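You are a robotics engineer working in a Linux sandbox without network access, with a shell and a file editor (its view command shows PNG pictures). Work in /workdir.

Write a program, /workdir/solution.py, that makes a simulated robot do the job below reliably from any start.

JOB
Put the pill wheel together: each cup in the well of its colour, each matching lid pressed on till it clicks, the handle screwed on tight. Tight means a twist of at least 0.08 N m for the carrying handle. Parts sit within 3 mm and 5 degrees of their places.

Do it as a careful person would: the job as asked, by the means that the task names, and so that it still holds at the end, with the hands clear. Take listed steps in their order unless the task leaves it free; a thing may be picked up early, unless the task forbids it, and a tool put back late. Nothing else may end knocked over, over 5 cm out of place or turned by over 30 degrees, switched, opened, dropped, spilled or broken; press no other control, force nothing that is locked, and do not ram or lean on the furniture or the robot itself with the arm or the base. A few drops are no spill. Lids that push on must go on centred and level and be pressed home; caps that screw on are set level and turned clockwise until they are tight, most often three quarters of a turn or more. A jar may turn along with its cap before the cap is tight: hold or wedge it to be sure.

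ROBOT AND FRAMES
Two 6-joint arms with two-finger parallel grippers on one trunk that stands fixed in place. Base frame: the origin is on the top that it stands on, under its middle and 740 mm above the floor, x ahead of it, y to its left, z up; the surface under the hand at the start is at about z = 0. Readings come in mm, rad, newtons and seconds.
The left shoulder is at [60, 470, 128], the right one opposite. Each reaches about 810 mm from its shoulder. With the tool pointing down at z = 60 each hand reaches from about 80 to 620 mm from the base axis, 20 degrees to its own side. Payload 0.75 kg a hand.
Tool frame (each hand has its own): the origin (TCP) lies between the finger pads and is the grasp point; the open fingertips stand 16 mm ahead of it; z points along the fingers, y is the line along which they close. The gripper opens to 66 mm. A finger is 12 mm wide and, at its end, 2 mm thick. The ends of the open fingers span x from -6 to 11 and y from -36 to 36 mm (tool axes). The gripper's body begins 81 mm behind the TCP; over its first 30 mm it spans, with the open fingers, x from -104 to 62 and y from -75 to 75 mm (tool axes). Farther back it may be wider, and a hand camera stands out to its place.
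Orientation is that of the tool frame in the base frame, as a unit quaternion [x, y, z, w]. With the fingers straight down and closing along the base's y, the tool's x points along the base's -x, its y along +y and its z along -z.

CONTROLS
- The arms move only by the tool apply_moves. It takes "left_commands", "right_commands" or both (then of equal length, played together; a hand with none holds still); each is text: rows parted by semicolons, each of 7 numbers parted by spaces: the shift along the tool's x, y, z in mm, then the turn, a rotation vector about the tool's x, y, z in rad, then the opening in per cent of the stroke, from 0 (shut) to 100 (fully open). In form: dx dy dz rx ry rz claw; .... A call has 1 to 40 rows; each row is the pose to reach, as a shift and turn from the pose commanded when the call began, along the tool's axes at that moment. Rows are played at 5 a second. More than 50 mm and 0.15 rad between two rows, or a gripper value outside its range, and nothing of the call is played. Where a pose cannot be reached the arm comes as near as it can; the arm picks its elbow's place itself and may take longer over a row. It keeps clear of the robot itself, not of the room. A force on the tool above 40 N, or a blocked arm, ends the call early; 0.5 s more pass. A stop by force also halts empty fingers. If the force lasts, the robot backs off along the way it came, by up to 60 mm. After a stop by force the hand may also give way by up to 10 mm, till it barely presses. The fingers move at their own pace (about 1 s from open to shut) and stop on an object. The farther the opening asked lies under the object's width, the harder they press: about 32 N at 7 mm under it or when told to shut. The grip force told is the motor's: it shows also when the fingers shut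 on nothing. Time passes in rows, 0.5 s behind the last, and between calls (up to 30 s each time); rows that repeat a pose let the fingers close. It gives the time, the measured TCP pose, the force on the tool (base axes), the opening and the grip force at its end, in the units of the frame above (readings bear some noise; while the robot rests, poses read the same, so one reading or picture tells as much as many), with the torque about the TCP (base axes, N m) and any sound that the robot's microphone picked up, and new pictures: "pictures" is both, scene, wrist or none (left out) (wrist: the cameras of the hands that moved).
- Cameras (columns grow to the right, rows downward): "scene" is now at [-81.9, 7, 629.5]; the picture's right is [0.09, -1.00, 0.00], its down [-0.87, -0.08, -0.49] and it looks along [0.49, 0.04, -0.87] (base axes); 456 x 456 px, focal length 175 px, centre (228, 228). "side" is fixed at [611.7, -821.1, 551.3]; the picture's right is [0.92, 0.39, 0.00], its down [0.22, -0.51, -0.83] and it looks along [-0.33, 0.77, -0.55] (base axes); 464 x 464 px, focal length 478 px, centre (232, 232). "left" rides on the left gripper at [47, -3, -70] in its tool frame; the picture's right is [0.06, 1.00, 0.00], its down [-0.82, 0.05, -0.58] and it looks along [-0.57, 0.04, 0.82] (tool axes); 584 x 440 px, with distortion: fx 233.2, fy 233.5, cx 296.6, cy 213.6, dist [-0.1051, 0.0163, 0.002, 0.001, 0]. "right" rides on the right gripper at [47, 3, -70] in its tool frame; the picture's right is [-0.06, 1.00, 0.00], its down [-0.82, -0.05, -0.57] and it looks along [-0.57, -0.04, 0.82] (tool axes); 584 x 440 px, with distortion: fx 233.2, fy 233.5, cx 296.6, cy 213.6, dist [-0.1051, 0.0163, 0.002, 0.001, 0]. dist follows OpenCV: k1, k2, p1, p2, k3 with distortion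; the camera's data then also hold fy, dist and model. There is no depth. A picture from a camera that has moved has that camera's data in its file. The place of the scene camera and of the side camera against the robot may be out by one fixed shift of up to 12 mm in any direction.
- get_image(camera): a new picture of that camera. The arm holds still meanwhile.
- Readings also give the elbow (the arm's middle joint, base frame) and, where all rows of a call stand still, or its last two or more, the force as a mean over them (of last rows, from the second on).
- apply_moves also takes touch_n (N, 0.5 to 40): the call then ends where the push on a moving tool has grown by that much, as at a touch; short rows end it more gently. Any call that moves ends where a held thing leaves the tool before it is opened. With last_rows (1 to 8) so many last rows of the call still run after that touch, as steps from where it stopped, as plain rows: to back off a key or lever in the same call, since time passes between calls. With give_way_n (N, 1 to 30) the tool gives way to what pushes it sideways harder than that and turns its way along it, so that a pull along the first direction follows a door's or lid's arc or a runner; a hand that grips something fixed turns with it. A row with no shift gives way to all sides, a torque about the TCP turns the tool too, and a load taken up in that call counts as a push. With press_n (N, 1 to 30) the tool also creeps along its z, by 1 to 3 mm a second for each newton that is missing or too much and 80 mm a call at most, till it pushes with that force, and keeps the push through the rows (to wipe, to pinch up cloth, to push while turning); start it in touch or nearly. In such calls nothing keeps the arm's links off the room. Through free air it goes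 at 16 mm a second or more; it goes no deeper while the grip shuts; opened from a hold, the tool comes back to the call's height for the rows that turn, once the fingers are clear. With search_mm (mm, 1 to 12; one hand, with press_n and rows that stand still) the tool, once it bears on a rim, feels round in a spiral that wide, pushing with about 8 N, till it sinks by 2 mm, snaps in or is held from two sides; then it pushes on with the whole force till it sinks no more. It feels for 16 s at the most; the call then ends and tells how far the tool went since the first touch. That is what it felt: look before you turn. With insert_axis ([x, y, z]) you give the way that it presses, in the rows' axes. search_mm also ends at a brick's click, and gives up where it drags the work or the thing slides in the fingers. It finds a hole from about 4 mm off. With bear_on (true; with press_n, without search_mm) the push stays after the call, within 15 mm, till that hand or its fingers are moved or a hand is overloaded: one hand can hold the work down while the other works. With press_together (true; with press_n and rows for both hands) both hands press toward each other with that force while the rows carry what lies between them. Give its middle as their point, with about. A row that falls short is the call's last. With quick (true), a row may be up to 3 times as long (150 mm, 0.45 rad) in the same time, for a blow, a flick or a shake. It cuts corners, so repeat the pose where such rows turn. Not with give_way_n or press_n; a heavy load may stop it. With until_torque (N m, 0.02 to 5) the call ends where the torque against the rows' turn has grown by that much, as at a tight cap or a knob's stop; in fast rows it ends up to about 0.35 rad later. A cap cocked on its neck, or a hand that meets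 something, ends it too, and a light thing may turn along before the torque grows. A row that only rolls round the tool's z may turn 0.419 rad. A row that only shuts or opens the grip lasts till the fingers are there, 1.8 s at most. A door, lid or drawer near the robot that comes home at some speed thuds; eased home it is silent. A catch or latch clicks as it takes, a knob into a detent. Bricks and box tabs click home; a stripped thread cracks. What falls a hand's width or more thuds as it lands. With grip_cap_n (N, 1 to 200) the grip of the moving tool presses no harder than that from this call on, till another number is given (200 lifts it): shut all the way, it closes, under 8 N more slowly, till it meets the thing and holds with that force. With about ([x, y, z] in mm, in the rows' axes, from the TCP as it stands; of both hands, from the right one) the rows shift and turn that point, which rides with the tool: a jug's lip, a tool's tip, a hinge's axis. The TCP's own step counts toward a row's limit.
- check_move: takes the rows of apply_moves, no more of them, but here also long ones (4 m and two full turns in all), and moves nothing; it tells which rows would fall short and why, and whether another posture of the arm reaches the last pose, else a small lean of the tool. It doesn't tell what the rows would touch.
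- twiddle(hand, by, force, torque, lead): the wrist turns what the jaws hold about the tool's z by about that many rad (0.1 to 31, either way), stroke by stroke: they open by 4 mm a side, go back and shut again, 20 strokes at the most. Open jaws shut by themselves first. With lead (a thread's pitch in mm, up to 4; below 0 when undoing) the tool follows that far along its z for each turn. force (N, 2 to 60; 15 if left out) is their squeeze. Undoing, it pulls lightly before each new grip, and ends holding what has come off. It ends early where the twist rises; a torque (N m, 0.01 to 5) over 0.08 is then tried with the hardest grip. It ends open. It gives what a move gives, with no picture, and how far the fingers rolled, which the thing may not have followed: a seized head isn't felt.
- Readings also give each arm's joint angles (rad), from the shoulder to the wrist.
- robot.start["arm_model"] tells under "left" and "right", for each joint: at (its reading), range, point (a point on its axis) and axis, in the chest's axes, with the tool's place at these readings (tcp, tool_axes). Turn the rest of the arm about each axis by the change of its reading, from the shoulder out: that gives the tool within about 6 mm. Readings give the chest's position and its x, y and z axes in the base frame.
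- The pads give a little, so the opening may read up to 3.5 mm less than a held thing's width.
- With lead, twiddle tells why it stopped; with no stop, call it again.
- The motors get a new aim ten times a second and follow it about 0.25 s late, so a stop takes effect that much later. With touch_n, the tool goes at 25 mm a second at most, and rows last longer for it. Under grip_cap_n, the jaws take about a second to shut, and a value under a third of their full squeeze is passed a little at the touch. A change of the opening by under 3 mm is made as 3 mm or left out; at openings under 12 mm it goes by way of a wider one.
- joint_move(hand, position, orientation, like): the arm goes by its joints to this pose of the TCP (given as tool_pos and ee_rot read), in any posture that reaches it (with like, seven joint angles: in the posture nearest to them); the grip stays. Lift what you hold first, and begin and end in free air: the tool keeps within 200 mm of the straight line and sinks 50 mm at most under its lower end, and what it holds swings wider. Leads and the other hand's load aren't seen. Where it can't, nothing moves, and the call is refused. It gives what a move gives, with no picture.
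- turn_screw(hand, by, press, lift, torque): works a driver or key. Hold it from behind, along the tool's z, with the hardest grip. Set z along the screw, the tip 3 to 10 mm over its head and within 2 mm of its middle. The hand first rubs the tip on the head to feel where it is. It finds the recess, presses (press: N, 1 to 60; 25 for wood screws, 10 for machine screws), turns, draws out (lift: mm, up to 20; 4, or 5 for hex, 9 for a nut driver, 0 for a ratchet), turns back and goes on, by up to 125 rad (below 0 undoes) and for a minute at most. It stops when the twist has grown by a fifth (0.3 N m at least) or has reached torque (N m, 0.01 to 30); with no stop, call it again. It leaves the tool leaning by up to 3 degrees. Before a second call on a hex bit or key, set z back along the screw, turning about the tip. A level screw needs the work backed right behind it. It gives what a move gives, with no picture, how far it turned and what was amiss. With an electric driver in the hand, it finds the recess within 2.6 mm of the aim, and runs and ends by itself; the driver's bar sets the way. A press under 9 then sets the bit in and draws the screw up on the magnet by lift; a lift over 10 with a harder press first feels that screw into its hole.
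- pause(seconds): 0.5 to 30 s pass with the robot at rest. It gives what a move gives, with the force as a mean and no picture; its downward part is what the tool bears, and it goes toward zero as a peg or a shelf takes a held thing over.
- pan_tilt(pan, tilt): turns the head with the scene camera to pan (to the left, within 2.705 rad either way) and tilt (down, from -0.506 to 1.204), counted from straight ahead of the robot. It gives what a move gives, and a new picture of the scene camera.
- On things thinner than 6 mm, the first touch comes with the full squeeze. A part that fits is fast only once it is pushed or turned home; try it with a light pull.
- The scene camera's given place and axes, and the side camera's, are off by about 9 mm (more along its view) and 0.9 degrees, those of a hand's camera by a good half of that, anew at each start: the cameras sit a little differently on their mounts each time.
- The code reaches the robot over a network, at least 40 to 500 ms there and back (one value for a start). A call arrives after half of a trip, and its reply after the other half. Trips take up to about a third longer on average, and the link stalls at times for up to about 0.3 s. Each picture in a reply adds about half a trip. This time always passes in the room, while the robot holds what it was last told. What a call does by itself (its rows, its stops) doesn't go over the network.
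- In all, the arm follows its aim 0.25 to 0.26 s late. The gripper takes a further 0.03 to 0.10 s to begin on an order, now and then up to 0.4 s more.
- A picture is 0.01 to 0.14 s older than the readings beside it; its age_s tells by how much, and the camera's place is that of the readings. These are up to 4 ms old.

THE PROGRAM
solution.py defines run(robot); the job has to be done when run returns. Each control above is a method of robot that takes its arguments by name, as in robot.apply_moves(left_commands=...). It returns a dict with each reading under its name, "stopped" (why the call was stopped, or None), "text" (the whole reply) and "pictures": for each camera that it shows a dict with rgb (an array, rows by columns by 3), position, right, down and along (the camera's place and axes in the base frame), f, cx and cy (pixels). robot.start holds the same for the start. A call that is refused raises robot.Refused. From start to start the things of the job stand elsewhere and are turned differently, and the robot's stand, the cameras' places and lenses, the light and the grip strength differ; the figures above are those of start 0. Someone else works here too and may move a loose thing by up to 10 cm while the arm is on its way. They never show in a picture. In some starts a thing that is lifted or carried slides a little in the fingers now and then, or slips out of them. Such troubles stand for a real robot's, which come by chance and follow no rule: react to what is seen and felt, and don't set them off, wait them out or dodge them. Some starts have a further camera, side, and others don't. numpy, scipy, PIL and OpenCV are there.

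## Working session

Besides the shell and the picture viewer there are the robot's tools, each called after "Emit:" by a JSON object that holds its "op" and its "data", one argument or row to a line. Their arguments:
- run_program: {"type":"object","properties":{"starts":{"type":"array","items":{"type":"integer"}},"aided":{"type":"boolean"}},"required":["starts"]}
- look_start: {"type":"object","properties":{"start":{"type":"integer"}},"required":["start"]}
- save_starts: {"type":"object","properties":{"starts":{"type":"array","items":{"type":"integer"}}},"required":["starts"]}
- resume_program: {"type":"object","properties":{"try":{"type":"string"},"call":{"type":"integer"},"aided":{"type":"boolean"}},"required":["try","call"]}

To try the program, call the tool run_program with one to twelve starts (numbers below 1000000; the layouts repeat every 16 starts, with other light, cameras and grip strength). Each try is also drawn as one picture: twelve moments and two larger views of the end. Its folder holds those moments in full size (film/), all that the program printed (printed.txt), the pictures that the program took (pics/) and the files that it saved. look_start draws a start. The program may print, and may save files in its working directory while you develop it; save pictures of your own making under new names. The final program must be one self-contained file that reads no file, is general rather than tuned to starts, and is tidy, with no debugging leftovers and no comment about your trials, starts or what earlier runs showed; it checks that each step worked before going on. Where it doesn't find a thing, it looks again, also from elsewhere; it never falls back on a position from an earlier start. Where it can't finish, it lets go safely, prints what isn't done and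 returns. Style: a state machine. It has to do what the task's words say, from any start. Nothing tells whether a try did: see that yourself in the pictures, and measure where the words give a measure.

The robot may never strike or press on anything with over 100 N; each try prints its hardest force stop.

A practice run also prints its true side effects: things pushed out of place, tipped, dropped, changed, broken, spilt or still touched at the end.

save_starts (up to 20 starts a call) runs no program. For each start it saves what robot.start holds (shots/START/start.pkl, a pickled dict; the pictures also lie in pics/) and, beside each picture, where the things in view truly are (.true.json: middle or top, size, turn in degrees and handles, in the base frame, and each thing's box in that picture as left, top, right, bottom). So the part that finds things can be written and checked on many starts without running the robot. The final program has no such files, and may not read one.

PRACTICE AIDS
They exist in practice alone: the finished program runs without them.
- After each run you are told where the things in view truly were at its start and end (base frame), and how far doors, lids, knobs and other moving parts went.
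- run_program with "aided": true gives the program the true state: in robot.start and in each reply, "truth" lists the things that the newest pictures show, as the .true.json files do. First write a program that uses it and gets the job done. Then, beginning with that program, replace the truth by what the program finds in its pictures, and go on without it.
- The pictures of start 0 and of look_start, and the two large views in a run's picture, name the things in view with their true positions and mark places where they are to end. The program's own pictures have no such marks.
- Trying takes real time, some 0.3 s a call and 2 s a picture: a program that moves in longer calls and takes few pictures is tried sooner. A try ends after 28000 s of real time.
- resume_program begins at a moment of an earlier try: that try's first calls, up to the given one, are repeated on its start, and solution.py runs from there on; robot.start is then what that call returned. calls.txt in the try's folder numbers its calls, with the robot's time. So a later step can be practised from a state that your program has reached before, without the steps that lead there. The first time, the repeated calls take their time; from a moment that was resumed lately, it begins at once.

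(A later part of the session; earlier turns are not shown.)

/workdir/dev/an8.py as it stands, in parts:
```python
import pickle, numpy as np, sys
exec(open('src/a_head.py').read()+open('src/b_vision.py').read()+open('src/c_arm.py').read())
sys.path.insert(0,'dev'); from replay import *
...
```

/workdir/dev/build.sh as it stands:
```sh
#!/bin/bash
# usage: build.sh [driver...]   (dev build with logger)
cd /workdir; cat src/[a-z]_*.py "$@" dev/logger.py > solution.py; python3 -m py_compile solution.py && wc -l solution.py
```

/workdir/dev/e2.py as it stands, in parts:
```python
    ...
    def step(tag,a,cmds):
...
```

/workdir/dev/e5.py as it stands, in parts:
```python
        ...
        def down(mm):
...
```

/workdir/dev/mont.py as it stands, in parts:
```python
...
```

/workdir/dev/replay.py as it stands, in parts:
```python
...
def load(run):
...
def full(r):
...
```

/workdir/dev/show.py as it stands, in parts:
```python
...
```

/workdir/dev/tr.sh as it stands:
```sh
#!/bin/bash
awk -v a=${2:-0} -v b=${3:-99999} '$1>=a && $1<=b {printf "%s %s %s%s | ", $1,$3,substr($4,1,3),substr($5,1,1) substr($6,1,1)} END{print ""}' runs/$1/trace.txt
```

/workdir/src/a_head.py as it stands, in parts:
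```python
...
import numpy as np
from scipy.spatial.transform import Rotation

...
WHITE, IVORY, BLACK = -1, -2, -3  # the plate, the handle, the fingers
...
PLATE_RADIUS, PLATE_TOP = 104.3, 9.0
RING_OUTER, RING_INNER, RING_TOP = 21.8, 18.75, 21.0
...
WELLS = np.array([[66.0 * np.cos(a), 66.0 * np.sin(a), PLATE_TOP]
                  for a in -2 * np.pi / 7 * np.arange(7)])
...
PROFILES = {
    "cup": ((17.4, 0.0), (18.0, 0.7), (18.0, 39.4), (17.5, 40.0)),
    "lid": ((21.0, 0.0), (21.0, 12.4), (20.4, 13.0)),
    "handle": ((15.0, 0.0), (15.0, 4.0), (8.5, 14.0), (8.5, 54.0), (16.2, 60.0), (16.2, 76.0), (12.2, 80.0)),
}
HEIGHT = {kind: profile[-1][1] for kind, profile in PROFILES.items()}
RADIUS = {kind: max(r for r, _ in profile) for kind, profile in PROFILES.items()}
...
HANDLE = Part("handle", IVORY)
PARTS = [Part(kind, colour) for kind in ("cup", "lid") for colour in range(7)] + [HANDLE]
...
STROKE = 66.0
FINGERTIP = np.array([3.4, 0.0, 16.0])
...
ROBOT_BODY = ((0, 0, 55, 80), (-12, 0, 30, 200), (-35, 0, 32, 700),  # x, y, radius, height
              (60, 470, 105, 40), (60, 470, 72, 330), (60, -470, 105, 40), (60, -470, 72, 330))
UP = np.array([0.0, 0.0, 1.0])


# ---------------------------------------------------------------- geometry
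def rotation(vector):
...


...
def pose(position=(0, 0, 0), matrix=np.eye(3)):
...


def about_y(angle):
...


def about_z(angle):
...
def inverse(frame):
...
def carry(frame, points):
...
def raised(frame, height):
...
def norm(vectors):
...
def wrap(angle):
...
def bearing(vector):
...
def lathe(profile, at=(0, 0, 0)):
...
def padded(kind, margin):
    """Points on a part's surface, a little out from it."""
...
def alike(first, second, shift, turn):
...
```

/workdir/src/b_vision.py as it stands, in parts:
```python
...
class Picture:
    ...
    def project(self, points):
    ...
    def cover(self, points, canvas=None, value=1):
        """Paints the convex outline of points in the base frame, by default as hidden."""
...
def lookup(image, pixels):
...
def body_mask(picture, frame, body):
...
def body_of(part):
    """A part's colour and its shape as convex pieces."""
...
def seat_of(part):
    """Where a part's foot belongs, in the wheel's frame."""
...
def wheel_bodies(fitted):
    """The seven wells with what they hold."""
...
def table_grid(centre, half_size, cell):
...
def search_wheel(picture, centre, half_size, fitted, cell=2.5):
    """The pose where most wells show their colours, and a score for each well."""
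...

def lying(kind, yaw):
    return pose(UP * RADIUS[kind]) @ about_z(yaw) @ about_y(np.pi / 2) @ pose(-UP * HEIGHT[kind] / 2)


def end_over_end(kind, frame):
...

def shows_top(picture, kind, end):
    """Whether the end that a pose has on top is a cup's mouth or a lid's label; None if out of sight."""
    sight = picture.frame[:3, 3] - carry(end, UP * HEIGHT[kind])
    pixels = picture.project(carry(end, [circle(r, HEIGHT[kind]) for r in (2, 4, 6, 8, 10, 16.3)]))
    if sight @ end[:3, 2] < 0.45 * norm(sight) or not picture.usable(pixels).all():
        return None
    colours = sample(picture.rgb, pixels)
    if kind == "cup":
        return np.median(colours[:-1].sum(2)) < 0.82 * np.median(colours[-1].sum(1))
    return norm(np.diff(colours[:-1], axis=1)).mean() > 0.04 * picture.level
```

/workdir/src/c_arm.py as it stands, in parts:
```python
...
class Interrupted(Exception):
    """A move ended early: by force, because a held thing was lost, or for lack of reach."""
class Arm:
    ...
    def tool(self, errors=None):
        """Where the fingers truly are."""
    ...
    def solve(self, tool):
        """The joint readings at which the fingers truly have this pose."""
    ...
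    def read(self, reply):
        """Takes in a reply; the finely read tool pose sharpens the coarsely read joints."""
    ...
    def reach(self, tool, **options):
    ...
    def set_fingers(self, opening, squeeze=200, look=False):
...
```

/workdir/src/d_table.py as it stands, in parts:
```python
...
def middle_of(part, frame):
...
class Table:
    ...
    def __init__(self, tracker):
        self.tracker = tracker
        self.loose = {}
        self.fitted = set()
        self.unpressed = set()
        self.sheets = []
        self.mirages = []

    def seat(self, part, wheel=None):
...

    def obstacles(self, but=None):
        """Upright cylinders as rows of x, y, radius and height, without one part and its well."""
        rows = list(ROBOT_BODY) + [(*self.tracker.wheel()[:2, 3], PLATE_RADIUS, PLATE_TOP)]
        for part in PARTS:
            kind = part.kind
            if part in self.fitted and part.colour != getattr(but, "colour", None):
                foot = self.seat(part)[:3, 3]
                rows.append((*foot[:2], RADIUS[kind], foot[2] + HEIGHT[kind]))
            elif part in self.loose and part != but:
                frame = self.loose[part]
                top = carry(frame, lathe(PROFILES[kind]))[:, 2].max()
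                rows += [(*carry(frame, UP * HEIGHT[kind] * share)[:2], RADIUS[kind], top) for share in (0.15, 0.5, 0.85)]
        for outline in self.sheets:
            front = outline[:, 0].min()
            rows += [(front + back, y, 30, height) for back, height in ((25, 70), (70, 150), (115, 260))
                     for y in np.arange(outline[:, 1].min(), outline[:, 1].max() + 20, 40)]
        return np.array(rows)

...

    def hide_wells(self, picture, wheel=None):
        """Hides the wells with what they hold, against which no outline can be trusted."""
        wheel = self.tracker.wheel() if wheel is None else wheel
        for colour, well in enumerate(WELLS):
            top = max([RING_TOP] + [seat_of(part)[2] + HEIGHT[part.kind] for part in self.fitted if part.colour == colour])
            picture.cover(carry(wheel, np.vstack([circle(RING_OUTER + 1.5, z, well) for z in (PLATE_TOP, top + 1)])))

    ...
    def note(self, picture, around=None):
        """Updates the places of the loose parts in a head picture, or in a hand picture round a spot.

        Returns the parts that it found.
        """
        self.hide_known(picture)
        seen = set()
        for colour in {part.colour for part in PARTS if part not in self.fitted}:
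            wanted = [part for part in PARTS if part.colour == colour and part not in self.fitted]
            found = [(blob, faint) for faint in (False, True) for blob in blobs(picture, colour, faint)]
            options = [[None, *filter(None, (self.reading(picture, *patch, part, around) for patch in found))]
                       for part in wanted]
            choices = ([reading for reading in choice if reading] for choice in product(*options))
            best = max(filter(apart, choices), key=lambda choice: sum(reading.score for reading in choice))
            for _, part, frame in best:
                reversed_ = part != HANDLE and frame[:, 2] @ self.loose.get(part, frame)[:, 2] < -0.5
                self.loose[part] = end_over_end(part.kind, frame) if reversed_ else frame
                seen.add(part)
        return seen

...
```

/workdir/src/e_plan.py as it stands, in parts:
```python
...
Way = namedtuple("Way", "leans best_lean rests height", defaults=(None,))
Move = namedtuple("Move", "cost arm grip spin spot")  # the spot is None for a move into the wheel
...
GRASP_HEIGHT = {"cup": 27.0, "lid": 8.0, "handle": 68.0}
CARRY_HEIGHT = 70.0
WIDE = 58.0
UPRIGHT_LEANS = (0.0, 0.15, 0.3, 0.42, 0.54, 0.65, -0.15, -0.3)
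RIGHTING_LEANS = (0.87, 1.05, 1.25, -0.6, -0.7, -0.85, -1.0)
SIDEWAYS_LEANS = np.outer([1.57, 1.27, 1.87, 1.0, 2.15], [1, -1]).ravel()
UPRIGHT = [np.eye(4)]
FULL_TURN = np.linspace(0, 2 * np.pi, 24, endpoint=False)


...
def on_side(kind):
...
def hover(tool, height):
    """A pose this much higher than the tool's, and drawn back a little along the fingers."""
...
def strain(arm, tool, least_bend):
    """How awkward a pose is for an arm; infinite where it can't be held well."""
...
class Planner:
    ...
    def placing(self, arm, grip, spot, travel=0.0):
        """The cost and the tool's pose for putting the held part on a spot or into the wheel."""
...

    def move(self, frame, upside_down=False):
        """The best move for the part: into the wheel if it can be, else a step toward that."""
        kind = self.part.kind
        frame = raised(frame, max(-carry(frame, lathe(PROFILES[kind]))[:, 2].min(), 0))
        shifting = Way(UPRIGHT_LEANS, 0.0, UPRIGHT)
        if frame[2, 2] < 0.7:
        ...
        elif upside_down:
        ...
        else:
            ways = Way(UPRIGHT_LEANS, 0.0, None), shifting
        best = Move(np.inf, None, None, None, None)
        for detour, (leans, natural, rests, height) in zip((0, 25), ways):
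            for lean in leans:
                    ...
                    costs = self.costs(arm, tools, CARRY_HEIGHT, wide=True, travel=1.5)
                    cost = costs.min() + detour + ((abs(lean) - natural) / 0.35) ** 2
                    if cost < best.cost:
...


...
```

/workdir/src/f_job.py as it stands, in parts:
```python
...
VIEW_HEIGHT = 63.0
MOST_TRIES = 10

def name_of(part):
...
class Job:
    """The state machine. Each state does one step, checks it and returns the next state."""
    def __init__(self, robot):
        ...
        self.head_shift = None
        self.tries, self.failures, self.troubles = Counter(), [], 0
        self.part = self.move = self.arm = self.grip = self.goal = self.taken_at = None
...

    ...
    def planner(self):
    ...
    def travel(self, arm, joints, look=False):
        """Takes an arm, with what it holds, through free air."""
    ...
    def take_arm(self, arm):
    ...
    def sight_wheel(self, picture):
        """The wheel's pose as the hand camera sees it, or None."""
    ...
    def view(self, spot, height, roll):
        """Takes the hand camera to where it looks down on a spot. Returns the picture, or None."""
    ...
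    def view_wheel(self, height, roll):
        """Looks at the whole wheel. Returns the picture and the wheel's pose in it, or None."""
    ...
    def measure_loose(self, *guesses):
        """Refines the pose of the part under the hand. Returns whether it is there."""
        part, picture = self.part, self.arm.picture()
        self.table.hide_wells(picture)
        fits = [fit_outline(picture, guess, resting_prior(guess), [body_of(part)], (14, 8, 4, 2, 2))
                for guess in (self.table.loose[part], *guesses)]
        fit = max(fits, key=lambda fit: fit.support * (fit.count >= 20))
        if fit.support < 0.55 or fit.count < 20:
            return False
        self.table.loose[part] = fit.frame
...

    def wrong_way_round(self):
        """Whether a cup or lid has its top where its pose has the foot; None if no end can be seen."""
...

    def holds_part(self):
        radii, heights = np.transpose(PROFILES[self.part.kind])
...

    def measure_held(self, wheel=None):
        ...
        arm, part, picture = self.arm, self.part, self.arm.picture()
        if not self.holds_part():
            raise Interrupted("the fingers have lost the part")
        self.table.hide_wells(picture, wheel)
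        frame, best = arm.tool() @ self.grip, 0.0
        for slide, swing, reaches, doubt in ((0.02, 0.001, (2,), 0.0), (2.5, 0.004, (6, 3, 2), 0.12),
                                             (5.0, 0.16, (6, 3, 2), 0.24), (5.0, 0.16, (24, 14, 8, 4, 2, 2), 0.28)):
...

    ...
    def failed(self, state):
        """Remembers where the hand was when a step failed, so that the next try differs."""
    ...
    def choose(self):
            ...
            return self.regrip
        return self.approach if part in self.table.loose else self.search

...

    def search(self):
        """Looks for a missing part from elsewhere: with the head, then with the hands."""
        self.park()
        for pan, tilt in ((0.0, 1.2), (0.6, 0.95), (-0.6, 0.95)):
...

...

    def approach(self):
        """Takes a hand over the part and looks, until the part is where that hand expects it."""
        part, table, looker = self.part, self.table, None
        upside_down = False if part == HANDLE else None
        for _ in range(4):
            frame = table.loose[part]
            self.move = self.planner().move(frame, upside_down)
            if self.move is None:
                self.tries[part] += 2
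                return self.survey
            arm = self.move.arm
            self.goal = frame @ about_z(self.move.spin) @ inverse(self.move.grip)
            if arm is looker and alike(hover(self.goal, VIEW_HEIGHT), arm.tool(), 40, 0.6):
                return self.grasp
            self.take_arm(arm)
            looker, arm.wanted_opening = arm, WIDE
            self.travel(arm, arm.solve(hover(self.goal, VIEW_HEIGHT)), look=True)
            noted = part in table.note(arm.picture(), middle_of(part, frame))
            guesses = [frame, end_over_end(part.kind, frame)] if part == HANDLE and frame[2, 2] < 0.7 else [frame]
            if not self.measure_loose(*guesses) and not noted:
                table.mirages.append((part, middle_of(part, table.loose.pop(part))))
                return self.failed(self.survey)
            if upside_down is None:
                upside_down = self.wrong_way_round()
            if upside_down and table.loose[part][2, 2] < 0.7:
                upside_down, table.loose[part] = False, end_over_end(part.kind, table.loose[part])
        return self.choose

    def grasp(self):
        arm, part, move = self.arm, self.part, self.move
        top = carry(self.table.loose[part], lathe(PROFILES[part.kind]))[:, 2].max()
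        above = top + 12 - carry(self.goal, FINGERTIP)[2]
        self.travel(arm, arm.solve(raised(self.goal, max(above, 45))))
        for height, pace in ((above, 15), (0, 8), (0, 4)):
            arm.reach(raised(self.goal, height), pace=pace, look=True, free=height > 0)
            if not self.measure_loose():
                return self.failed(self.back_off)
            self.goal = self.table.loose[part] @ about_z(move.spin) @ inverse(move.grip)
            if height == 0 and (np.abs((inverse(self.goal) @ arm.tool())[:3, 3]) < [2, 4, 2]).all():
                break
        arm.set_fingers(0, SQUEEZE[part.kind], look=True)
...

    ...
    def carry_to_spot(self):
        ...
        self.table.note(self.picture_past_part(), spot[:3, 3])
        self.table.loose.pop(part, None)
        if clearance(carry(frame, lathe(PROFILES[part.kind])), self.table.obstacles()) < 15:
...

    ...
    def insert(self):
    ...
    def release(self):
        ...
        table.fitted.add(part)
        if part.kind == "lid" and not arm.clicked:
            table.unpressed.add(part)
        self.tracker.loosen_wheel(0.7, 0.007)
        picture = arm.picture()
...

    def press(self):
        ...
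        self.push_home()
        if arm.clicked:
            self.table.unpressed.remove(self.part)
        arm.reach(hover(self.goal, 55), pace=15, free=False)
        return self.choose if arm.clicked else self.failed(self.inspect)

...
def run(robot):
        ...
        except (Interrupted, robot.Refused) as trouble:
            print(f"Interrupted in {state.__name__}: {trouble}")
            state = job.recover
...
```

View /tmp/a.png

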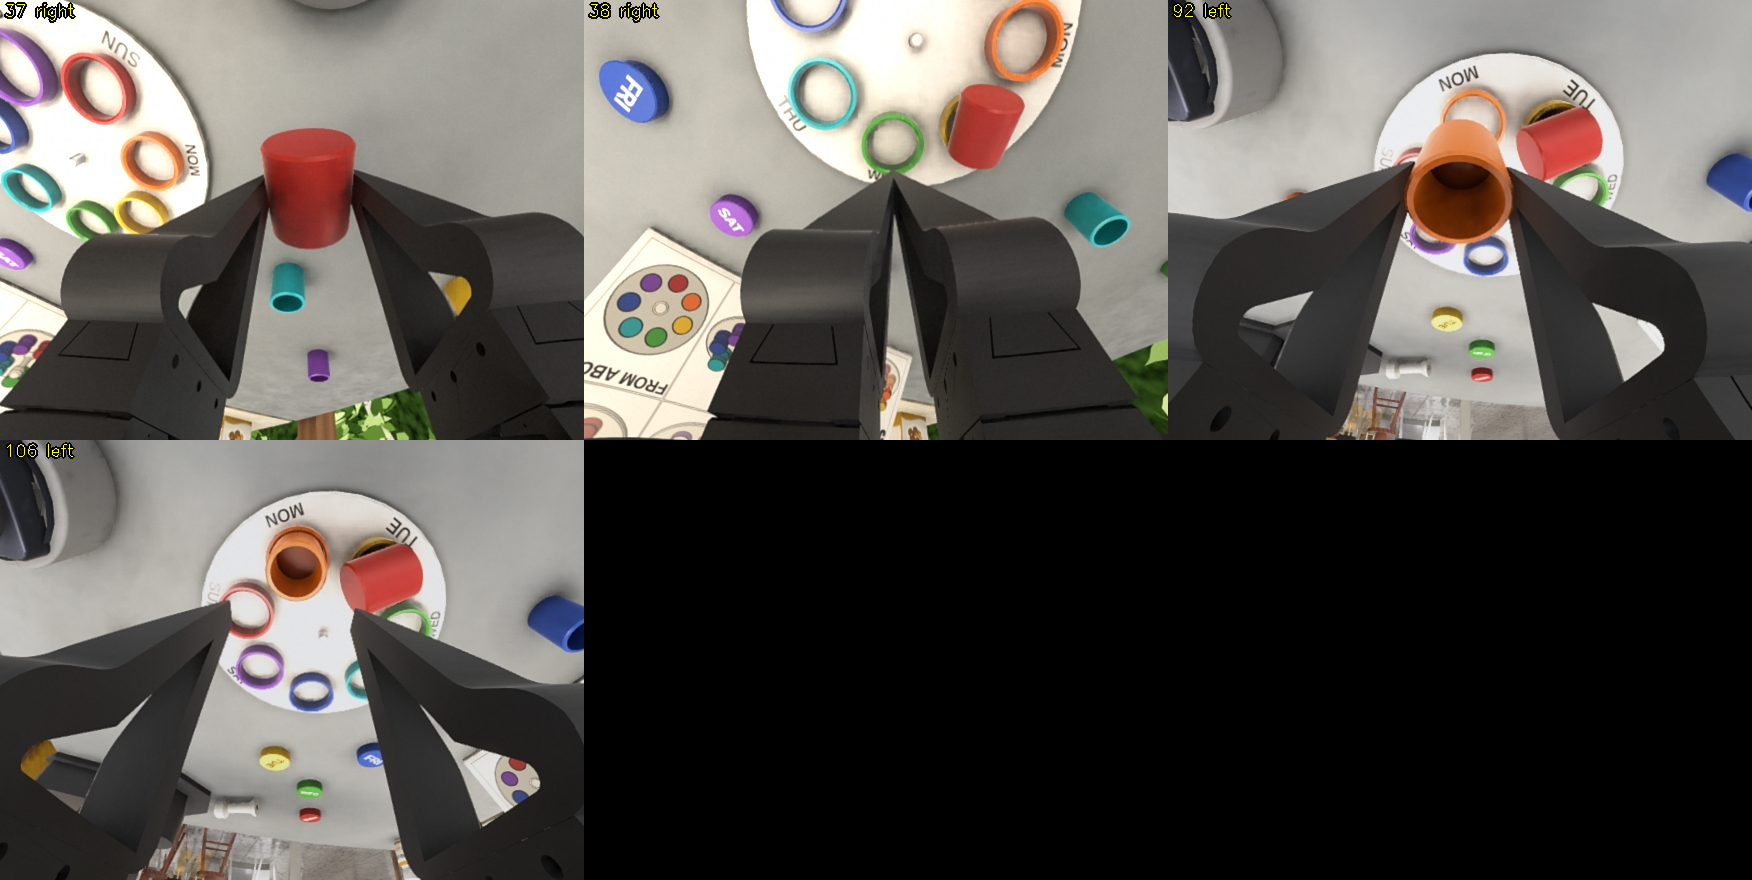

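```bash
cd /workdir && cat runs/026_start47/printed.txt | cut -c1-160 | tail -22; bash dev/tr.sh 026_start47 360 420; python3 - <<'E'
import sys; sys.path.insert(0,'dev')
from replay import *
L=load('026_start47')
print(len(L))
for i in range(375,len(L)):
    n,k,r=L[i]
    if r.get('pictures'): print(i,n,r.get('heard'),[([round(x) for x in t['centre']],round(t['tilt'])) for t in r.get('truth',[]) if 'lid' in t['name']])
E
```

```text
262 yellow cup true tilt 0 wrong way False
279 green cup true tilt 0 wrong way False
301 teal cup true tilt 0 wrong way False
322 blue cup true tilt 0 wrong way False
343 purple cup true tilt 0 wrong way False
370 orange lid true tilt 0 wrong way False
387 orange lid true tilt 90 wrong way False
Traceback (most recent call last):
  File "solution.py", line 1869, in run
    _run(logged)
    ~~~~^^^^^^^^
  File "solution.py", line 1808, in run
    state = state()
  File "solution.py", line 1859, in state
    return original(self)
  File "solution.py", line 1531, in approach
    upside_down = self.wrong_way_round()
  File "solution.py", line 1823, in _fake
    t = min((t for t in self.arm.reply["truth"] if t["name"] == name), key=lambda t: norm(np.array(t["centre"]) - middle_of(part, frame)))
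ValueError: min() iterable argument is empty

calls 402 cpu 98 {'prepare': 1, 'calibrate': 1, 'survey': 5, 'approach': 18, 'grasp': 17, 'lift': 17, 'carry_to_spot': 11, 'set_down': 11, 'recover': 1, 'back_o
363 release purcl | 365 inspect orall | 369 approach oralr | 371 grasp oralr | 375 lift oralr | 376 carry_to_spot oralr | 377 set_down oralr | 386 approach oralr | 389 grasp oralr | 393 lift oralr | 394 carry_to_spot oralr | 395 set_down oralr | 401 approach oralr | 
402
375 apply_moves None [([358, -444, 7], 0), ([58, -134, 75], 0), ([241, -263, 7], 0), ([318, -335, 7], 0), ([98, -208, 7], 0), ([366, -211, 7], 0), ([435, -111, 7], 0)]
376 apply_moves None [([358, -444, 7], 0), ([402, -331, 89], 89), ([241, -263, 7], 0), ([318, -335, 7], 0), ([98, -208, 7], 0), ([366, -211, 7], 0), ([435, -111, 7], 0)]
386 apply_moves None [([358, -444, 7], 0), ([410, -305, 21], 90), ([241, -263, 7], 0), ([318, -335, 7], 0), ([98, -208, 7], 0), ([366, -211, 7], 0), ([435, -111, 7], 0)]
388 apply_moves None [([358, -444, 7], 0), ([410, -305, 21], 90), ([241, -263, 7], 0), ([318, -335, 7], 0), ([98, -208, 7], 0), ([366, -211, 7], 0), ([435, -111, 7], 0)]
390 apply_moves None [([358, -444, 7], 0), ([410, -305, 21], 90), ([241, -263, 7], 0), ([318, -335, 7], 0), ([98, -208, 7], 0), ([366, -211, 7], 0), ([435, -111, 7], 0)]
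391 apply_moves None [([358, -444, 7], 0), ([410, -305, 21], 90), ([241, -263, 7], 0), ([318, -335, 7], 0), ([98, -208, 7], 0), ([366, -211, 7], 0), ([435, -111, 7], 0)]
392 apply_moves None [([358, -444, 7], 0), ([409, -304, 21], 90), ([241, -263, 7], 0), ([318, -335, 7], 0), ([98, -208, 7], 0), ([366, -211, 7], 0), ([435, -111, 7], 0)]
393 apply_moves None [([358, -444, 7], 0), ([410, -304, 85], 90), ([241, -263, 7], 0), ([318, -335, 7], 0), ([98, -208, 7], 0), ([366, -211, 7], 0), ([435, -111, 7], 0)]
394 apply_moves None [([358, -444, 7], 0), ([460, -366, 72], 179), ([241, -263, 7], 0), ([318, -335, 7], 0), ([98, -208, 7], 0), ([366, -211, 7], 0), ([435, -111, 7], 0)]
401 apply_moves None []
```

```bash
cd /workdir && python3 dev/show.py 026_start47 /tmp/a.png 3 1 388 394 401 && python3 - <<'E'
import sys; sys.path.insert(0,'dev')
from replay import *
L=load('026_start47')
for i in range(394,402):
    n,k,r=L[i]
    print(i,n,list(k)[:1],r.get('stopped'),r['left_tool_pos'],r['right_tool_pos'],r['right_gripper_width'],r['right_contact_force'],len(r.get('truth',[])))
print([t['name'] for t in L[401][2]['truth']])
E
```

```text
394 apply_moves ['right_commands'] None [355.8, 471.3, 251.7] [468.7, -366.7, 84.2] 40.9 [-7.1, -0.2, 0.1] 16
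395 apply_moves ['right_commands'] None [355.8, 471.3, 251.6] [445.0, -365.2, 23.3] 40.9 [0.5, -0.3, 1.8] 16
396 apply_moves ['right_commands'] None [355.8, 471.3, 251.6] [444.8, -365.2, 20.9] 40.9 [1.4, 0.6, 2.1] 16
397 apply_moves ['right_commands'] None [355.8, 471.3, 251.6] [444.3, -365.4, 19.2] 40.9 [0.0, 0.6, 3.6] 16
398 apply_moves ['right_commands'] None [355.8, 471.3, 251.6] [444.3, -365.4, 19.2] 40.9 [-2.1, 0.6, 7.0] 16
399 apply_moves ['right_commands'] None [355.7, 471.3, 251.6] [444.2, -365.1, 19.1] 54.0 [-1.4, -0.1, 0.3] 0
400 apply_moves ['right_commands'] None [355.7, 471.3, 251.6] [466.5, -365.5, 88.4] 54.0 [-7.1, -1.2, -0.7] 0
401 apply_moves ['right_commands'] None [355.7, 471.3, 251.6] [447.2, -367.2, 80.1] 58.0 [4.7, 0.8, -0.4] 0
[]
```

View /tmp/a.png

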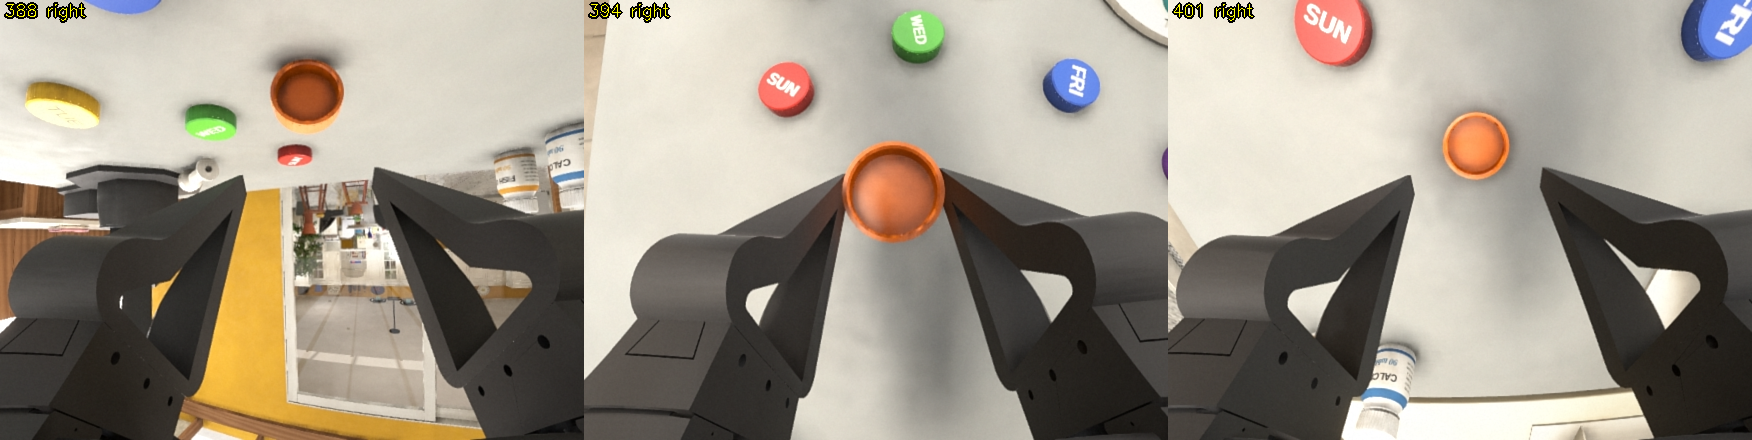

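```bash
cd /workdir && python3 - <<'E'
import sys; sys.path.insert(0,'dev')
from replay import *
for run in ('026_start47','026_start50','023_start39','023_start47','024_start47','024_start50'):
    L=load(run)
    e=[i for i,(n,k,r) in enumerate(L) if 'truth' in r and not r['truth']]
    print(run,len(L),e[:3],e[-1:],len(e), 'pics before', sum(len(r.get('pictures') or {}) for n,k,r in L[:e[0]]) if e else None)
E
ls runs/026_start50/pics | wc -l; cat dev/diag.py | head -50
```

```text
026_start47 402 [399, 400, 401] [401] 3 pics before 200
026_start50 1411 [] [] 0 pics before None
023_start39 505 [] [] 0 pics before None
023_start47 718 [79, 80, 81] [84] 6 pics before 43
024_start47 617 [] [] 0 pics before None
024_start50 573 [] [] 0 pics before None
1600
"""diag.py RUN first last : replay and print what the program believed against the truth"""
import sys; sys.path.insert(0,'dev')
from replay import *
run_=sys.argv[1]; first=int(sys.argv[2]); last=int(sys.argv[3])
src=open(f'runs/{run_}/solution.py').read().split('# ---- development only')[0]
exec(src)
np.set_printoptions(precision=1,suppress=True,linewidth=200,floatmode='fixed')
R=Replay(run_,last); J=[None]
def out(s):
    if R.i>=first: sys.stderr.write(s+'\n')
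_i=Job.__init__
def init(self,r): J[0]=self; _i(self,r)
Job.__init__=init
NAME={'cup':'pill cup','lid':'pill cup lid','handle':'carrying handle'}
def truth(reply,part,near):
    ts=[t for t in reply.get('truth') or [] if t['name']==(NAME[part.kind] if part else 'pill wheel')]
    return min(ts,key=lambda t:norm(np.array(t['centre'])-near)) if ts else None
_p=Arm.play
def play(self,commands,*a,**k):
    r=_p(self,commands,*a,**k); j=J[0]
    s='%3d %s n%2d tool %s F %s op %.1f'%(R.i,self.name[0],len(commands),self.tool()[:3,3],self.force,self.opening)
    if j.held and j.goal is not None:
        f=self.tool()@j.grip
        s+=' off %s tilt %s'%(j.off_goal(),np.degrees(f[:2,2]))
        t=truth(self.reply,j.part,middle_of(j.part,f)); w=truth(self.reply,None,np.zeros(3))
        if t and w:
            W=pose([*w['centre'][:2],0])@about_z(np.radians(w['yaw']-90))
            s+=' TRUE mid-seat %s est-true %s'%(np.array(t['centre'])-carry(W,seat_of(j.part)+UP*HEIGHT[j.part.kind]/2),middle_of(j.part,f)-t['centre'])+' tt %s W %s %s'%(t['tilt'],w['centre'][:2],w['yaw'])
    if self.reply.get('heard'): s+=' heard %s'%self.reply['heard']
    out(s+' '+(r or '')); return r
Arm.play=play
_f=fit_outline
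def fit_outline(picture,guess,prior,bodies,reaches,ground=None):
    f=_f(picture,guess,prior,bodies,reaches,ground); st=step_of(inverse(guess)@f.frame)
    out('       fit %s r%d sup %.2f n %d step %s %s'%('wheel' if len(bodies)>1 else 'part',reaches[0],f.support,f.count,st[:3],np.degrees(st[3:])))
    return f
for n in "prepare calibrate survey search approach grasp lift back_off set_down put_aside deliver insert press release screw tighten next_stroke regrip recover finish inspect tamp carry_to_spot start_thread leave_handle back_out fish".split():
    if hasattr(Job,n):
        def mk(n,o):
            def st(self): out('== %s %s'%(n,self.part and name_of(self.part))); return o(self)
            st.__name__=n; return st
        setattr(Job,n,mk(n,getattr(Job,n)))
if __name__=='__main__':
    try: run(R)
    except BaseException as e: print(repr(e))
```

```bash
cd /workdir && rm -rf src_v3 && cp -r src src_v3 && python3 - <<'E'
import re
def sub(path, old, new, count=1):
    s=open(path).read()
    assert s.count(old)>=1, (path, old)
    assert count!=1 or s.count(old)==1, (path, old, s.count(old))
    open(path,'w').write(s.replace(old,new))

sub('src/a_head.py','from scipy.spatial.transform import Rotation','from scipy.optimize import minimize\nfrom scipy.spatial.transform import Rotation')

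# ---- vision
sub('src/b_vision.py','''def lying(kind, yaw):
    return pose(UP * RADIUS[kind]) @ about_z(yaw) @ about_y(np.pi / 2) @ pose(-UP * HEIGHT[kind] / 2)
''','''def pointing(kind, middle, axis):
    """The pose of a part with this middle and this axis."""
    attitude = about_z(bearing(axis)) @ about_y(np.arctan2(norm(axis[:2]), axis[2]))
    return pose(middle) @ attitude @ pose(-UP * HEIGHT[kind] / 2)


def lying(kind, yaw):
    return pointing(kind, UP * RADIUS[kind], about_z(yaw)[:3, 0])
''')
sub('src/b_vision.py','''def shows_top(''','''def find_stray(views, part, centre):
    """The pose, in any attitude, that covers the most evidence in (picture, evidence) views; or None."""
    body = body_of(part)

    def covered(frame):
        return np.concatenate([evidence[body_mask(picture, frame, body) > 0] for picture, evidence in views])

    def refine(axis):
        frame = lambda step: pointing(part.kind, middle + 6 * step[:3], rotation(np.r_[0.3 * step[3:], 0]) @ axis)
        options = {"initial_simplex": np.eye(6, 5), "xatol": 0.05, "fatol": 5}
        return frame(minimize(lambda step: -covered(frame(step)).sum(), np.zeros(5),
                              method="Nelder-Mead", options=options).x)

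    grid = table_grid(centre, PLATE_RADIUS + 45, 5.0).reshape(-1, 2)
    points = np.vstack([np.c_[grid, np.full(len(grid), height)] for height in range(10, 85, 5)])
    votes = sum(lookup(cv2.GaussianBlur(evidence.clip(0), (0, 0), 8), picture.project(points)) ** 0.5
                for picture, evidence in views)
    middle = points[votes.argmax()]
    axes = [UP] + [carry(about_z(yaw) @ about_y(tilt), UP) for tilt in (0.6, 1.2) for yaw in FULL_TURN[::4]]
    best = max(map(refine, axes), key=lambda frame: covered(frame).sum())
    evidence = covered(best)
    return best if np.mean(evidence > 0) > 0.1 + 3 * np.mean(evidence == -1) else None


def shows_top(''')
sub('src/e_plan.py','FULL_TURN = np.linspace(0, 2 * np.pi, 24, endpoint=False)\n','')
sub('src/a_head.py','UP = np.array([0.0, 0.0, 1.0])\n','UP = np.array([0.0, 0.0, 1.0])\nFULL_TURN = np.linspace(0, 2 * np.pi, 24, endpoint=False)\n')

# ---- table
sub('src/d_table.py','''        self.loose = {}
        self.fitted = set()
        self.unpressed = set()
        self.sheets = []
        self.mirages = []
''','''        self.loose = {}  # the poses of the parts that are still to be fitted
        self.strays = {}  # of those that have fallen onto the wheel, the poses in its frame
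        self.fitted, self.unpressed = set(), set()
        self.sheets = []  # the outlines of the instruction sheets
        self.mirages = []  # where a part seemed to be, but was not
''')
sub('src/d_table.py','''    def obstacles(self, but=None):
        """Upright cylinders as rows of x, y, radius and height, without one part and its well."""
        rows = list(ROBOT_BODY) + [(*self.tracker.wheel()[:2, 3], PLATE_RADIUS, PLATE_TOP)]
        for part in PARTS:
            kind = part.kind
            if part in self.fitted and part.colour != getattr(but, "colour", None):
''','''    def forget(self, part):
        """Drops what is known of a loose part's place."""
        self.loose.pop(part, None)
        self.strays.pop(part, None)

    def miss(self, part):
        """Notes that a part is not where it seemed to be."""
        self.mirages.append((part, middle_of(part, self.loose[part])))
        self.forget(part)

    def obstacles(self, but=None):
        """Upright cylinders as rows of x, y, radius and height, without one part and its well."""
        wheel = self.tracker.wheel()
        rows = list(ROBOT_BODY) + [(*wheel[:2, 3], PLATE_RADIUS, PLATE_TOP)]
        if but in self.strays:
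            rows += [(x, y, RING_OUTER, RING_TOP) for x, y, _ in carry(wheel, WELLS)]
        for part in PARTS:
            kind = part.kind
            if part in self.fitted and (but in self.strays or part.colour != getattr(but, "colour", None)):
''')
sub('src/d_table.py','''    def hide_wells(self''','''    def evidence(self, picture, wheel, part):
        """How much each pixel speaks for or against a cup's or lid's lying there."""
        own = np.uint8(picture.faint_classes == part.colour)
        own = cv2.morphologyEx(own, cv2.MORPH_CLOSE, np.ones((7, 7), np.uint8))
        known = body_mask(picture, wheel, wheel_bodies(self.fitted)[part.colour])
        for other, frame in self.loose.items():
            if other.colour == part.colour:
                picture.cover(carry(frame, padded(other.kind, 12)), known)
        against = np.where(picture.classes == WHITE, -1.0, -0.25)
        evidence = np.where(own, 1.0 - cv2.dilate(known, np.ones((3, 3), np.uint8)), against)
        return evidence * (picture.hidden == 0) * (picture.value > 0.4 * picture.level)

    def hide_wells(self''')
sub('src/d_table.py','''        for colour in {part.colour for part in PARTS if part not in self.fitted}:
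            wanted = [part for part in PARTS if part.colour == colour and part not in self.fitted]
''','''        sought = [part for part in PARTS if part not in self.fitted and part not in self.strays]
        for colour in {part.colour for part in sought}:
            wanted = [part for part in sought if part.colour == colour]
''')
sub('src/d_table.py','''                reversed_ = part != HANDLE and frame[:, 2] @ self.loose.get(part, frame)[:, 2] < -0.5
                self.loose[part] = end_over_end(part.kind, frame) if reversed_ else frame
''','''                same_way = part == HANDLE or frame[:, 2] @ self.loose.get(part, frame)[:, 2] > -0.5
                self.loose[part] = frame if same_way else end_over_end(part.kind, frame)
''')

# ---- planner
s=open('src/e_plan.py').read()
a=s.index('    def move(self, frame, upside_down=False):'); b=s.index('        best = Move(np.inf')
s=s[:a]+'''    def ways(self, frame):
        """The better and the worse way to take a part that has this pose, and to put it down."""
        kind = self.part.kind
        if frame[2, 2] < -0.7:
            height = HEIGHT[kind] - GRASP_HEIGHT[kind]
            return (Way(np.pi - RIGHTING_LEANS, np.pi - 0.8, on_side(kind), height),
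                    Way(np.pi - UPRIGHT_LEANS, np.pi, [end_over_end(kind, np.eye(4))], height))
        if frame[2, 2] < 0.7:
            return Way(RIGHTING_LEANS, 0.9, UPRIGHT), Way(SIDEWAYS_LEANS, 1.6, on_side(kind), HEIGHT[kind] / 2)
        if self.part in self.table.strays:
            return Way(UPRIGHT_LEANS, 0.0, UPRIGHT), Way(RIGHTING_LEANS, 0.9, UPRIGHT)
        return Way(UPRIGHT_LEANS, 0.0, None), Way(UPRIGHT_LEANS, 0.0, UPRIGHT)

    def move(self, frame):
        """The best move for the part: into the wheel if it can be, else a step toward that."""
        kind = self.part.kind
        frame = raised(frame, max(-carry(frame, lathe(PROFILES[kind]))[:, 2].min(), 0))
'''+s[b:]
s=s.replace('for detour, (leans, natural, rests, height) in zip((0, 25), ways):','for detour, (leans, best_lean, rests, height) in zip((0, 25), self.ways(frame)):')
s=s.replace('((abs(lean) - natural) / 0.35) ** 2','((abs(wrap(lean)) - best_lean) / 0.35) ** 2')
s=s.replace('UPRIGHT_LEANS = (0.0, 0.15, 0.3, 0.42, 0.54, 0.65, -0.15, -0.3)','UPRIGHT_LEANS = np.array([0.0, 0.15, 0.3, 0.42, 0.54, 0.65, -0.15, -0.3])')
s=s.replace('RIGHTING_LEANS = (0.87, 1.05, 1.25, -0.6, -0.7, -0.85, -1.0)','RIGHTING_LEANS = np.array([0.87, 1.05, 1.25, -0.6, -0.7, -0.85, -1.0])')
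open('src/e_plan.py','w').write(s)

# ---- job
s=open('src/f_job.py').read()
a=s.index('    def wrong_way_round(self):'); b=s.index('    def holds_part(self):')
s=s[:a]+s[b:]
s=s.replace('MOST_TRIES = 10','MOST_TRIES = 16')
s=s.replace('''        part, picture = self.part, self.arm.picture()
        self.table.hide_wells(picture)
        fits =''','''        part, picture = self.part, self.arm.picture()
        if part in self.table.strays:
            wheel = self.sight_wheel(picture)
            self.table.loose[part] = (self.tracker.wheel() if wheel is None else wheel) @ self.table.strays[part]
            return True
        self.table.hide_wells(picture)
        fits =''')
s=s.replace('return self.approach if part in self.table.loose else self.search','return self.approach if part in self.table.loose else self.search_wheel')
s=s.replace('''    def search(self):
        """Looks for a missing part from elsewhere: with the head, then with the hands."""
''','''    def search_wheel(self):
        """Looks from several sides whether a missing cup or lid has fallen onto the wheel."""
        part, table, views = self.part, self.table, []
        for arm in self.arms if part != HANDLE else ():
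            self.take_arm(arm)
            for roll in (1.3, -1.3):
                picture, wheel = self.view_wheel(130, roll)
                if wheel is not None:
                    picture.frame = inverse(wheel) @ picture.frame
                    views.append((picture, table.evidence(picture, wheel, part)))
        frame = find_stray(views, part) if len(views) > 1 else None
        if frame is None:
            return self.search_table
        table.strays[part], table.loose[part] = frame, self.tracker.wheel() @ frame
        return self.approach

    def search_table(self):
        """Looks for a missing part from elsewhere: with the head, then with the hands."""
''')
a=s.index('    def approach(self):'); b=s.index('    def grasp(self):')
s=s[:a]+'''    def approach(self):
        """Takes a hand over the part and looks, until the part is where that hand expects it."""
        part, table, looker = self.part, self.table, None
        for _ in range(4):
            frame = table.loose[part]
            self.move = self.planner().move(frame)
            if self.move is None:
                self.tries[part] += 2
                table.forget(part)
                return self.survey
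            arm = self.move.arm
            self.goal = frame @ about_z(self.move.spin) @ inverse(self.move.grip)
            if arm is looker and alike(hover(self.goal, VIEW_HEIGHT), arm.tool(), 40, 0.6):
                return self.grasp if part == HANDLE else self.check_ends
            self.take_arm(arm)
            looker, arm.wanted_opening = arm, WIDE
            self.travel(arm, arm.solve(hover(self.goal, VIEW_HEIGHT)), look=True)
            noted = part in table.note(arm.picture(), middle_of(part, frame))
            guesses = [frame, end_over_end(part.kind, frame)] if part == HANDLE and frame[2, 2] < 0.7 else [frame]
            if not self.measure_loose(*guesses) and not noted:
                table.miss(part)
                return self.failed(self.survey)
        return self.choose

    def check_ends(self):
        """Looks whether a cup or lid has its top where its pose has it, from the side if need be."""
        part, table = self.part, self.table
        for aside in (0, 90, -90):
            frame = table.loose[part]
            if aside and not (self.view(middle_of(part, frame) + aside * frame[:3, 2] * [1, 1, 0], 75, 0.0)
                              and self.measure_loose()):
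                continue
            picture, frame = self.arm.picture(), table.loose[part]
            for end, is_top in ((frame, True), (end_over_end(part.kind, frame), False)):
                shown = shows_top(picture, part.kind, end)
                if shown == is_top:
                    return self.grasp
                if shown is not None:
                    table.turn_over(part)
                    return self.choose
        return self.grasp

'''+s[b:]
s=s.replace('''        above = top + 12 - carry(self.goal, FINGERTIP)[2]
''','''        above, arm.wanted_opening = top + 12 - carry(self.goal, FINGERTIP)[2], WIDE
''')
s=s.replace('''            if not self.measure_loose():
                return self.failed(self.back_off)
''','''            if not self.measure_loose():
                self.table.miss(part)
                return self.failed(self.back_off)
''')
s=s.replace('''        if not self.holds_part():
            return self.failed(self.back_off)
        self.held, self.taken_at = True, arm.tool()
        del self.table.loose[part]
''','''        self.table.forget(part)
        if not self.holds_part():
            return self.failed(self.back_off)
        self.held, self.taken_at = True, arm.tool()
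''')
s=s.replace('self.table.loose.pop(part, None)','self.table.forget(part)')
open('src/f_job.py','w').write(s)
E
grep -n "search_wheel" src/*.py
```

```text
src/b_vision.py:307:def search_wheel(picture, centre, half_size, fitted, cell=2.5):
src/f_job.py:88:            wheel, scores = search_wheel(picture, (300, 0), 300, self.table.fitted)
src/f_job.py:101:                wheel, scores = search_wheel(picture, self.tracker.wheel()[:2, 3], 120, fitted)
src/f_job.py:283:        return self.approach if part in self.table.loose else self.search_wheel
src/f_job.py:301:    def search_wheel(self):
```

```bash
cd /workdir && cat > dev/ed.py <<'E'
def sub(path, old, new, count=1):
    path='/workdir/src/'+path
    s=open(path).read()
    assert s.count(old)>=1, (path, old)
    assert count!=1 or s.count(old)==1, (path, old, s.count(old))
    open(path,'w').write(s.replace(old,new))
def between(path, first, last, new):
    path='/workdir/src/'+path
    s=open(path).read(); a=s.index(first); b=s.index(last,a)
    open(path,'w').write(s[:a]+new+s[b:])
E
python3 - <<'E'
import sys; sys.path.insert(0,'dev')
from ed import *
sub('b_vision.py','def search_wheel(','def find_wheel(')
sub('f_job.py','= search_wheel(picture','= find_wheel(picture',0)
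sub('b_vision.py','''def find_stray(views, part, centre):
    """The pose, in any attitude, that covers the most evidence in (picture, evidence) views; or None."""''',
'''def find_stray(views, part):
    """The pose on the wheel that covers the most evidence in (picture, evidence) views, or None."""''')
sub('b_vision.py','table_grid(centre, PLATE_RADIUS + 45, 5.0)','table_grid((0, 0), PLATE_RADIUS + 45, 5.0)')
sub('f_job.py','''                    picture.frame = inverse(wheel) @ picture.frame
                    views.append((picture, table.evidence(picture, wheel, part)))
''','''                    views.append((picture, table.evidence(picture, wheel, part)))
                    picture.frame = inverse(wheel) @ picture.frame
''')
sub('d_table.py','''    def miss(self, part):''','''    def turn_over(self, part):
        """Notes that a part has its ends the other way round."""
        for poses in (self.loose, self.strays):
            if part in poses:
                poses[part] = end_over_end(part.kind, poses[part])

    def miss(self, part):''')
sub('f_job.py','''        if arm.clicked:
            self.table.unpressed.remove(self.part)
        arm.reach(hover(self.goal, 55), pace=15, free=False)
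''','''        self.presses[self.part] += 1
        if arm.clicked:
            self.table.unpressed.remove(self.part)
        elif self.presses[self.part] % 3 == 0:  # it sits askew, and has to be put on anew
            self.table.fitted.remove(self.part)
        arm.reach(hover(self.goal, 55), pace=15, free=False)
''')
sub('f_job.py','self.tries, self.failures, self.troubles = Counter(), [], 0','self.tries, self.presses, self.failures, self.troubles = Counter(), Counter(), [], 0')
sub('f_job.py','''        if part.kind == "lid" and not arm.clicked:
            table.unpressed.add(part)
''','''        table.unpressed.discard(part)
        if part.kind == "lid" and not arm.clicked:
            table.unpressed.add(part)
''')
E
sed -i 's/ leave_handle back_out fish"/ leave_handle back_out search_wheel search_table check_ends"/' dev/logger.py dev/diag.py
sed -i 's/search_wheel(/find_wheel(/' dev/t9.py dev/t10.py
cat > dev/x_drop.py <<'E'


# ---- development only: drop each cup and lid once over the wheel
_deliver = Job.deliver
_dropped = set()
_rng = []
def _drop(self):
    part, arm = self.part, self.arm
    if part in _dropped or part not in _DROP:
        return _deliver(self)
    if not _rng: _rng.append(np.random.default_rng(int(abs(self.robot.start["left_tool_pos"][0]) * 10) + _SEED))
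    rng = _rng[0]
    _dropped.add(part)
    cost, goal = self.planner().placing(arm, self.grip, None, travel=1.0)
    high = hover(goal, CARRY_HEIGHT - seat_of(part)[2])
    seat = self.table.seat(part)[:3, 3]
    for _ in range(50):
        place = carry(self.tracker.wheel(), np.r_[rng.uniform(-100, 100, 2), 0]) if rng.random() < 0.75 else seat + np.r_[rng.normal(0, 6, 2), 0]
        tool = pose((place - middle_of(part, high @ self.grip)) * [1, 1, 0] + [0, 0, rng.uniform(0, 20)]) @ high @ about_y(rng.normal(0, 0.15))
        if strain(arm, tool, 0.5) < np.inf and norm((place - self.tracker.wheel()[:3, 3])[:2]) < 108: break
    self.travel(arm, arm.solve(tool))
    arm.set_fingers(STROKE)
    self.held = False
    raise Interrupted("test drop")
_drop.__name__ = "deliver"
Job.deliver = _drop
_DROP, _SEED = set(PARTS) - {HANDLE}, 0
_sw = Job.search_wheel
def _search(self):
    state = _sw(self); part = self.part
    if part in self.table.strays:
        frame = self.table.loose[part]; name = "pill cup" if part.kind == "cup" else "pill cup lid"
        ts = [t for t in self.arm.reply.get("truth") or [] if t["name"] == name]
        t = min(ts, key=lambda t: norm(np.array(t["centre"]) - middle_of(part, frame))) if ts else {"centre": [0, 0, 0], "tilt": -1}
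        print(len(self.robot.log), name_of(part), "stray z %.0f tilt %.0f true %.0f err" % (middle_of(part, frame)[2], np.degrees(np.arccos(frame[2, 2])), t["tilt"]), np.round(middle_of(part, frame) - t["centre"]))
    else: print(len(self.robot.log), name_of(part), "no stray")
    return state
_search.__name__ = "search_wheel"
Job.search_wheel = _search
E
sed -i 's/            print(f"Interrupted in {state.__name__}: {trouble}")/            print(f"Interrupted in {state.__name__}: {trouble}")/' src/f_job.py
bash dev/build.sh dev/x_drop.py; python3 dev/t11.py 1 40 any 2>&1 | tail -4; python3 dev/t11.py 1 30 lying 2>&1 | tail -3
```

```text
1990 solution.py
any fail 0 of 40 [ 2.9  4.5 13.5] 12s
lying fail 0 of 30 [16.3 26.3 31. ] 24s
```

```bash
cd /workdir && bash dev/build.sh
```

```text
1951 solution.py
```

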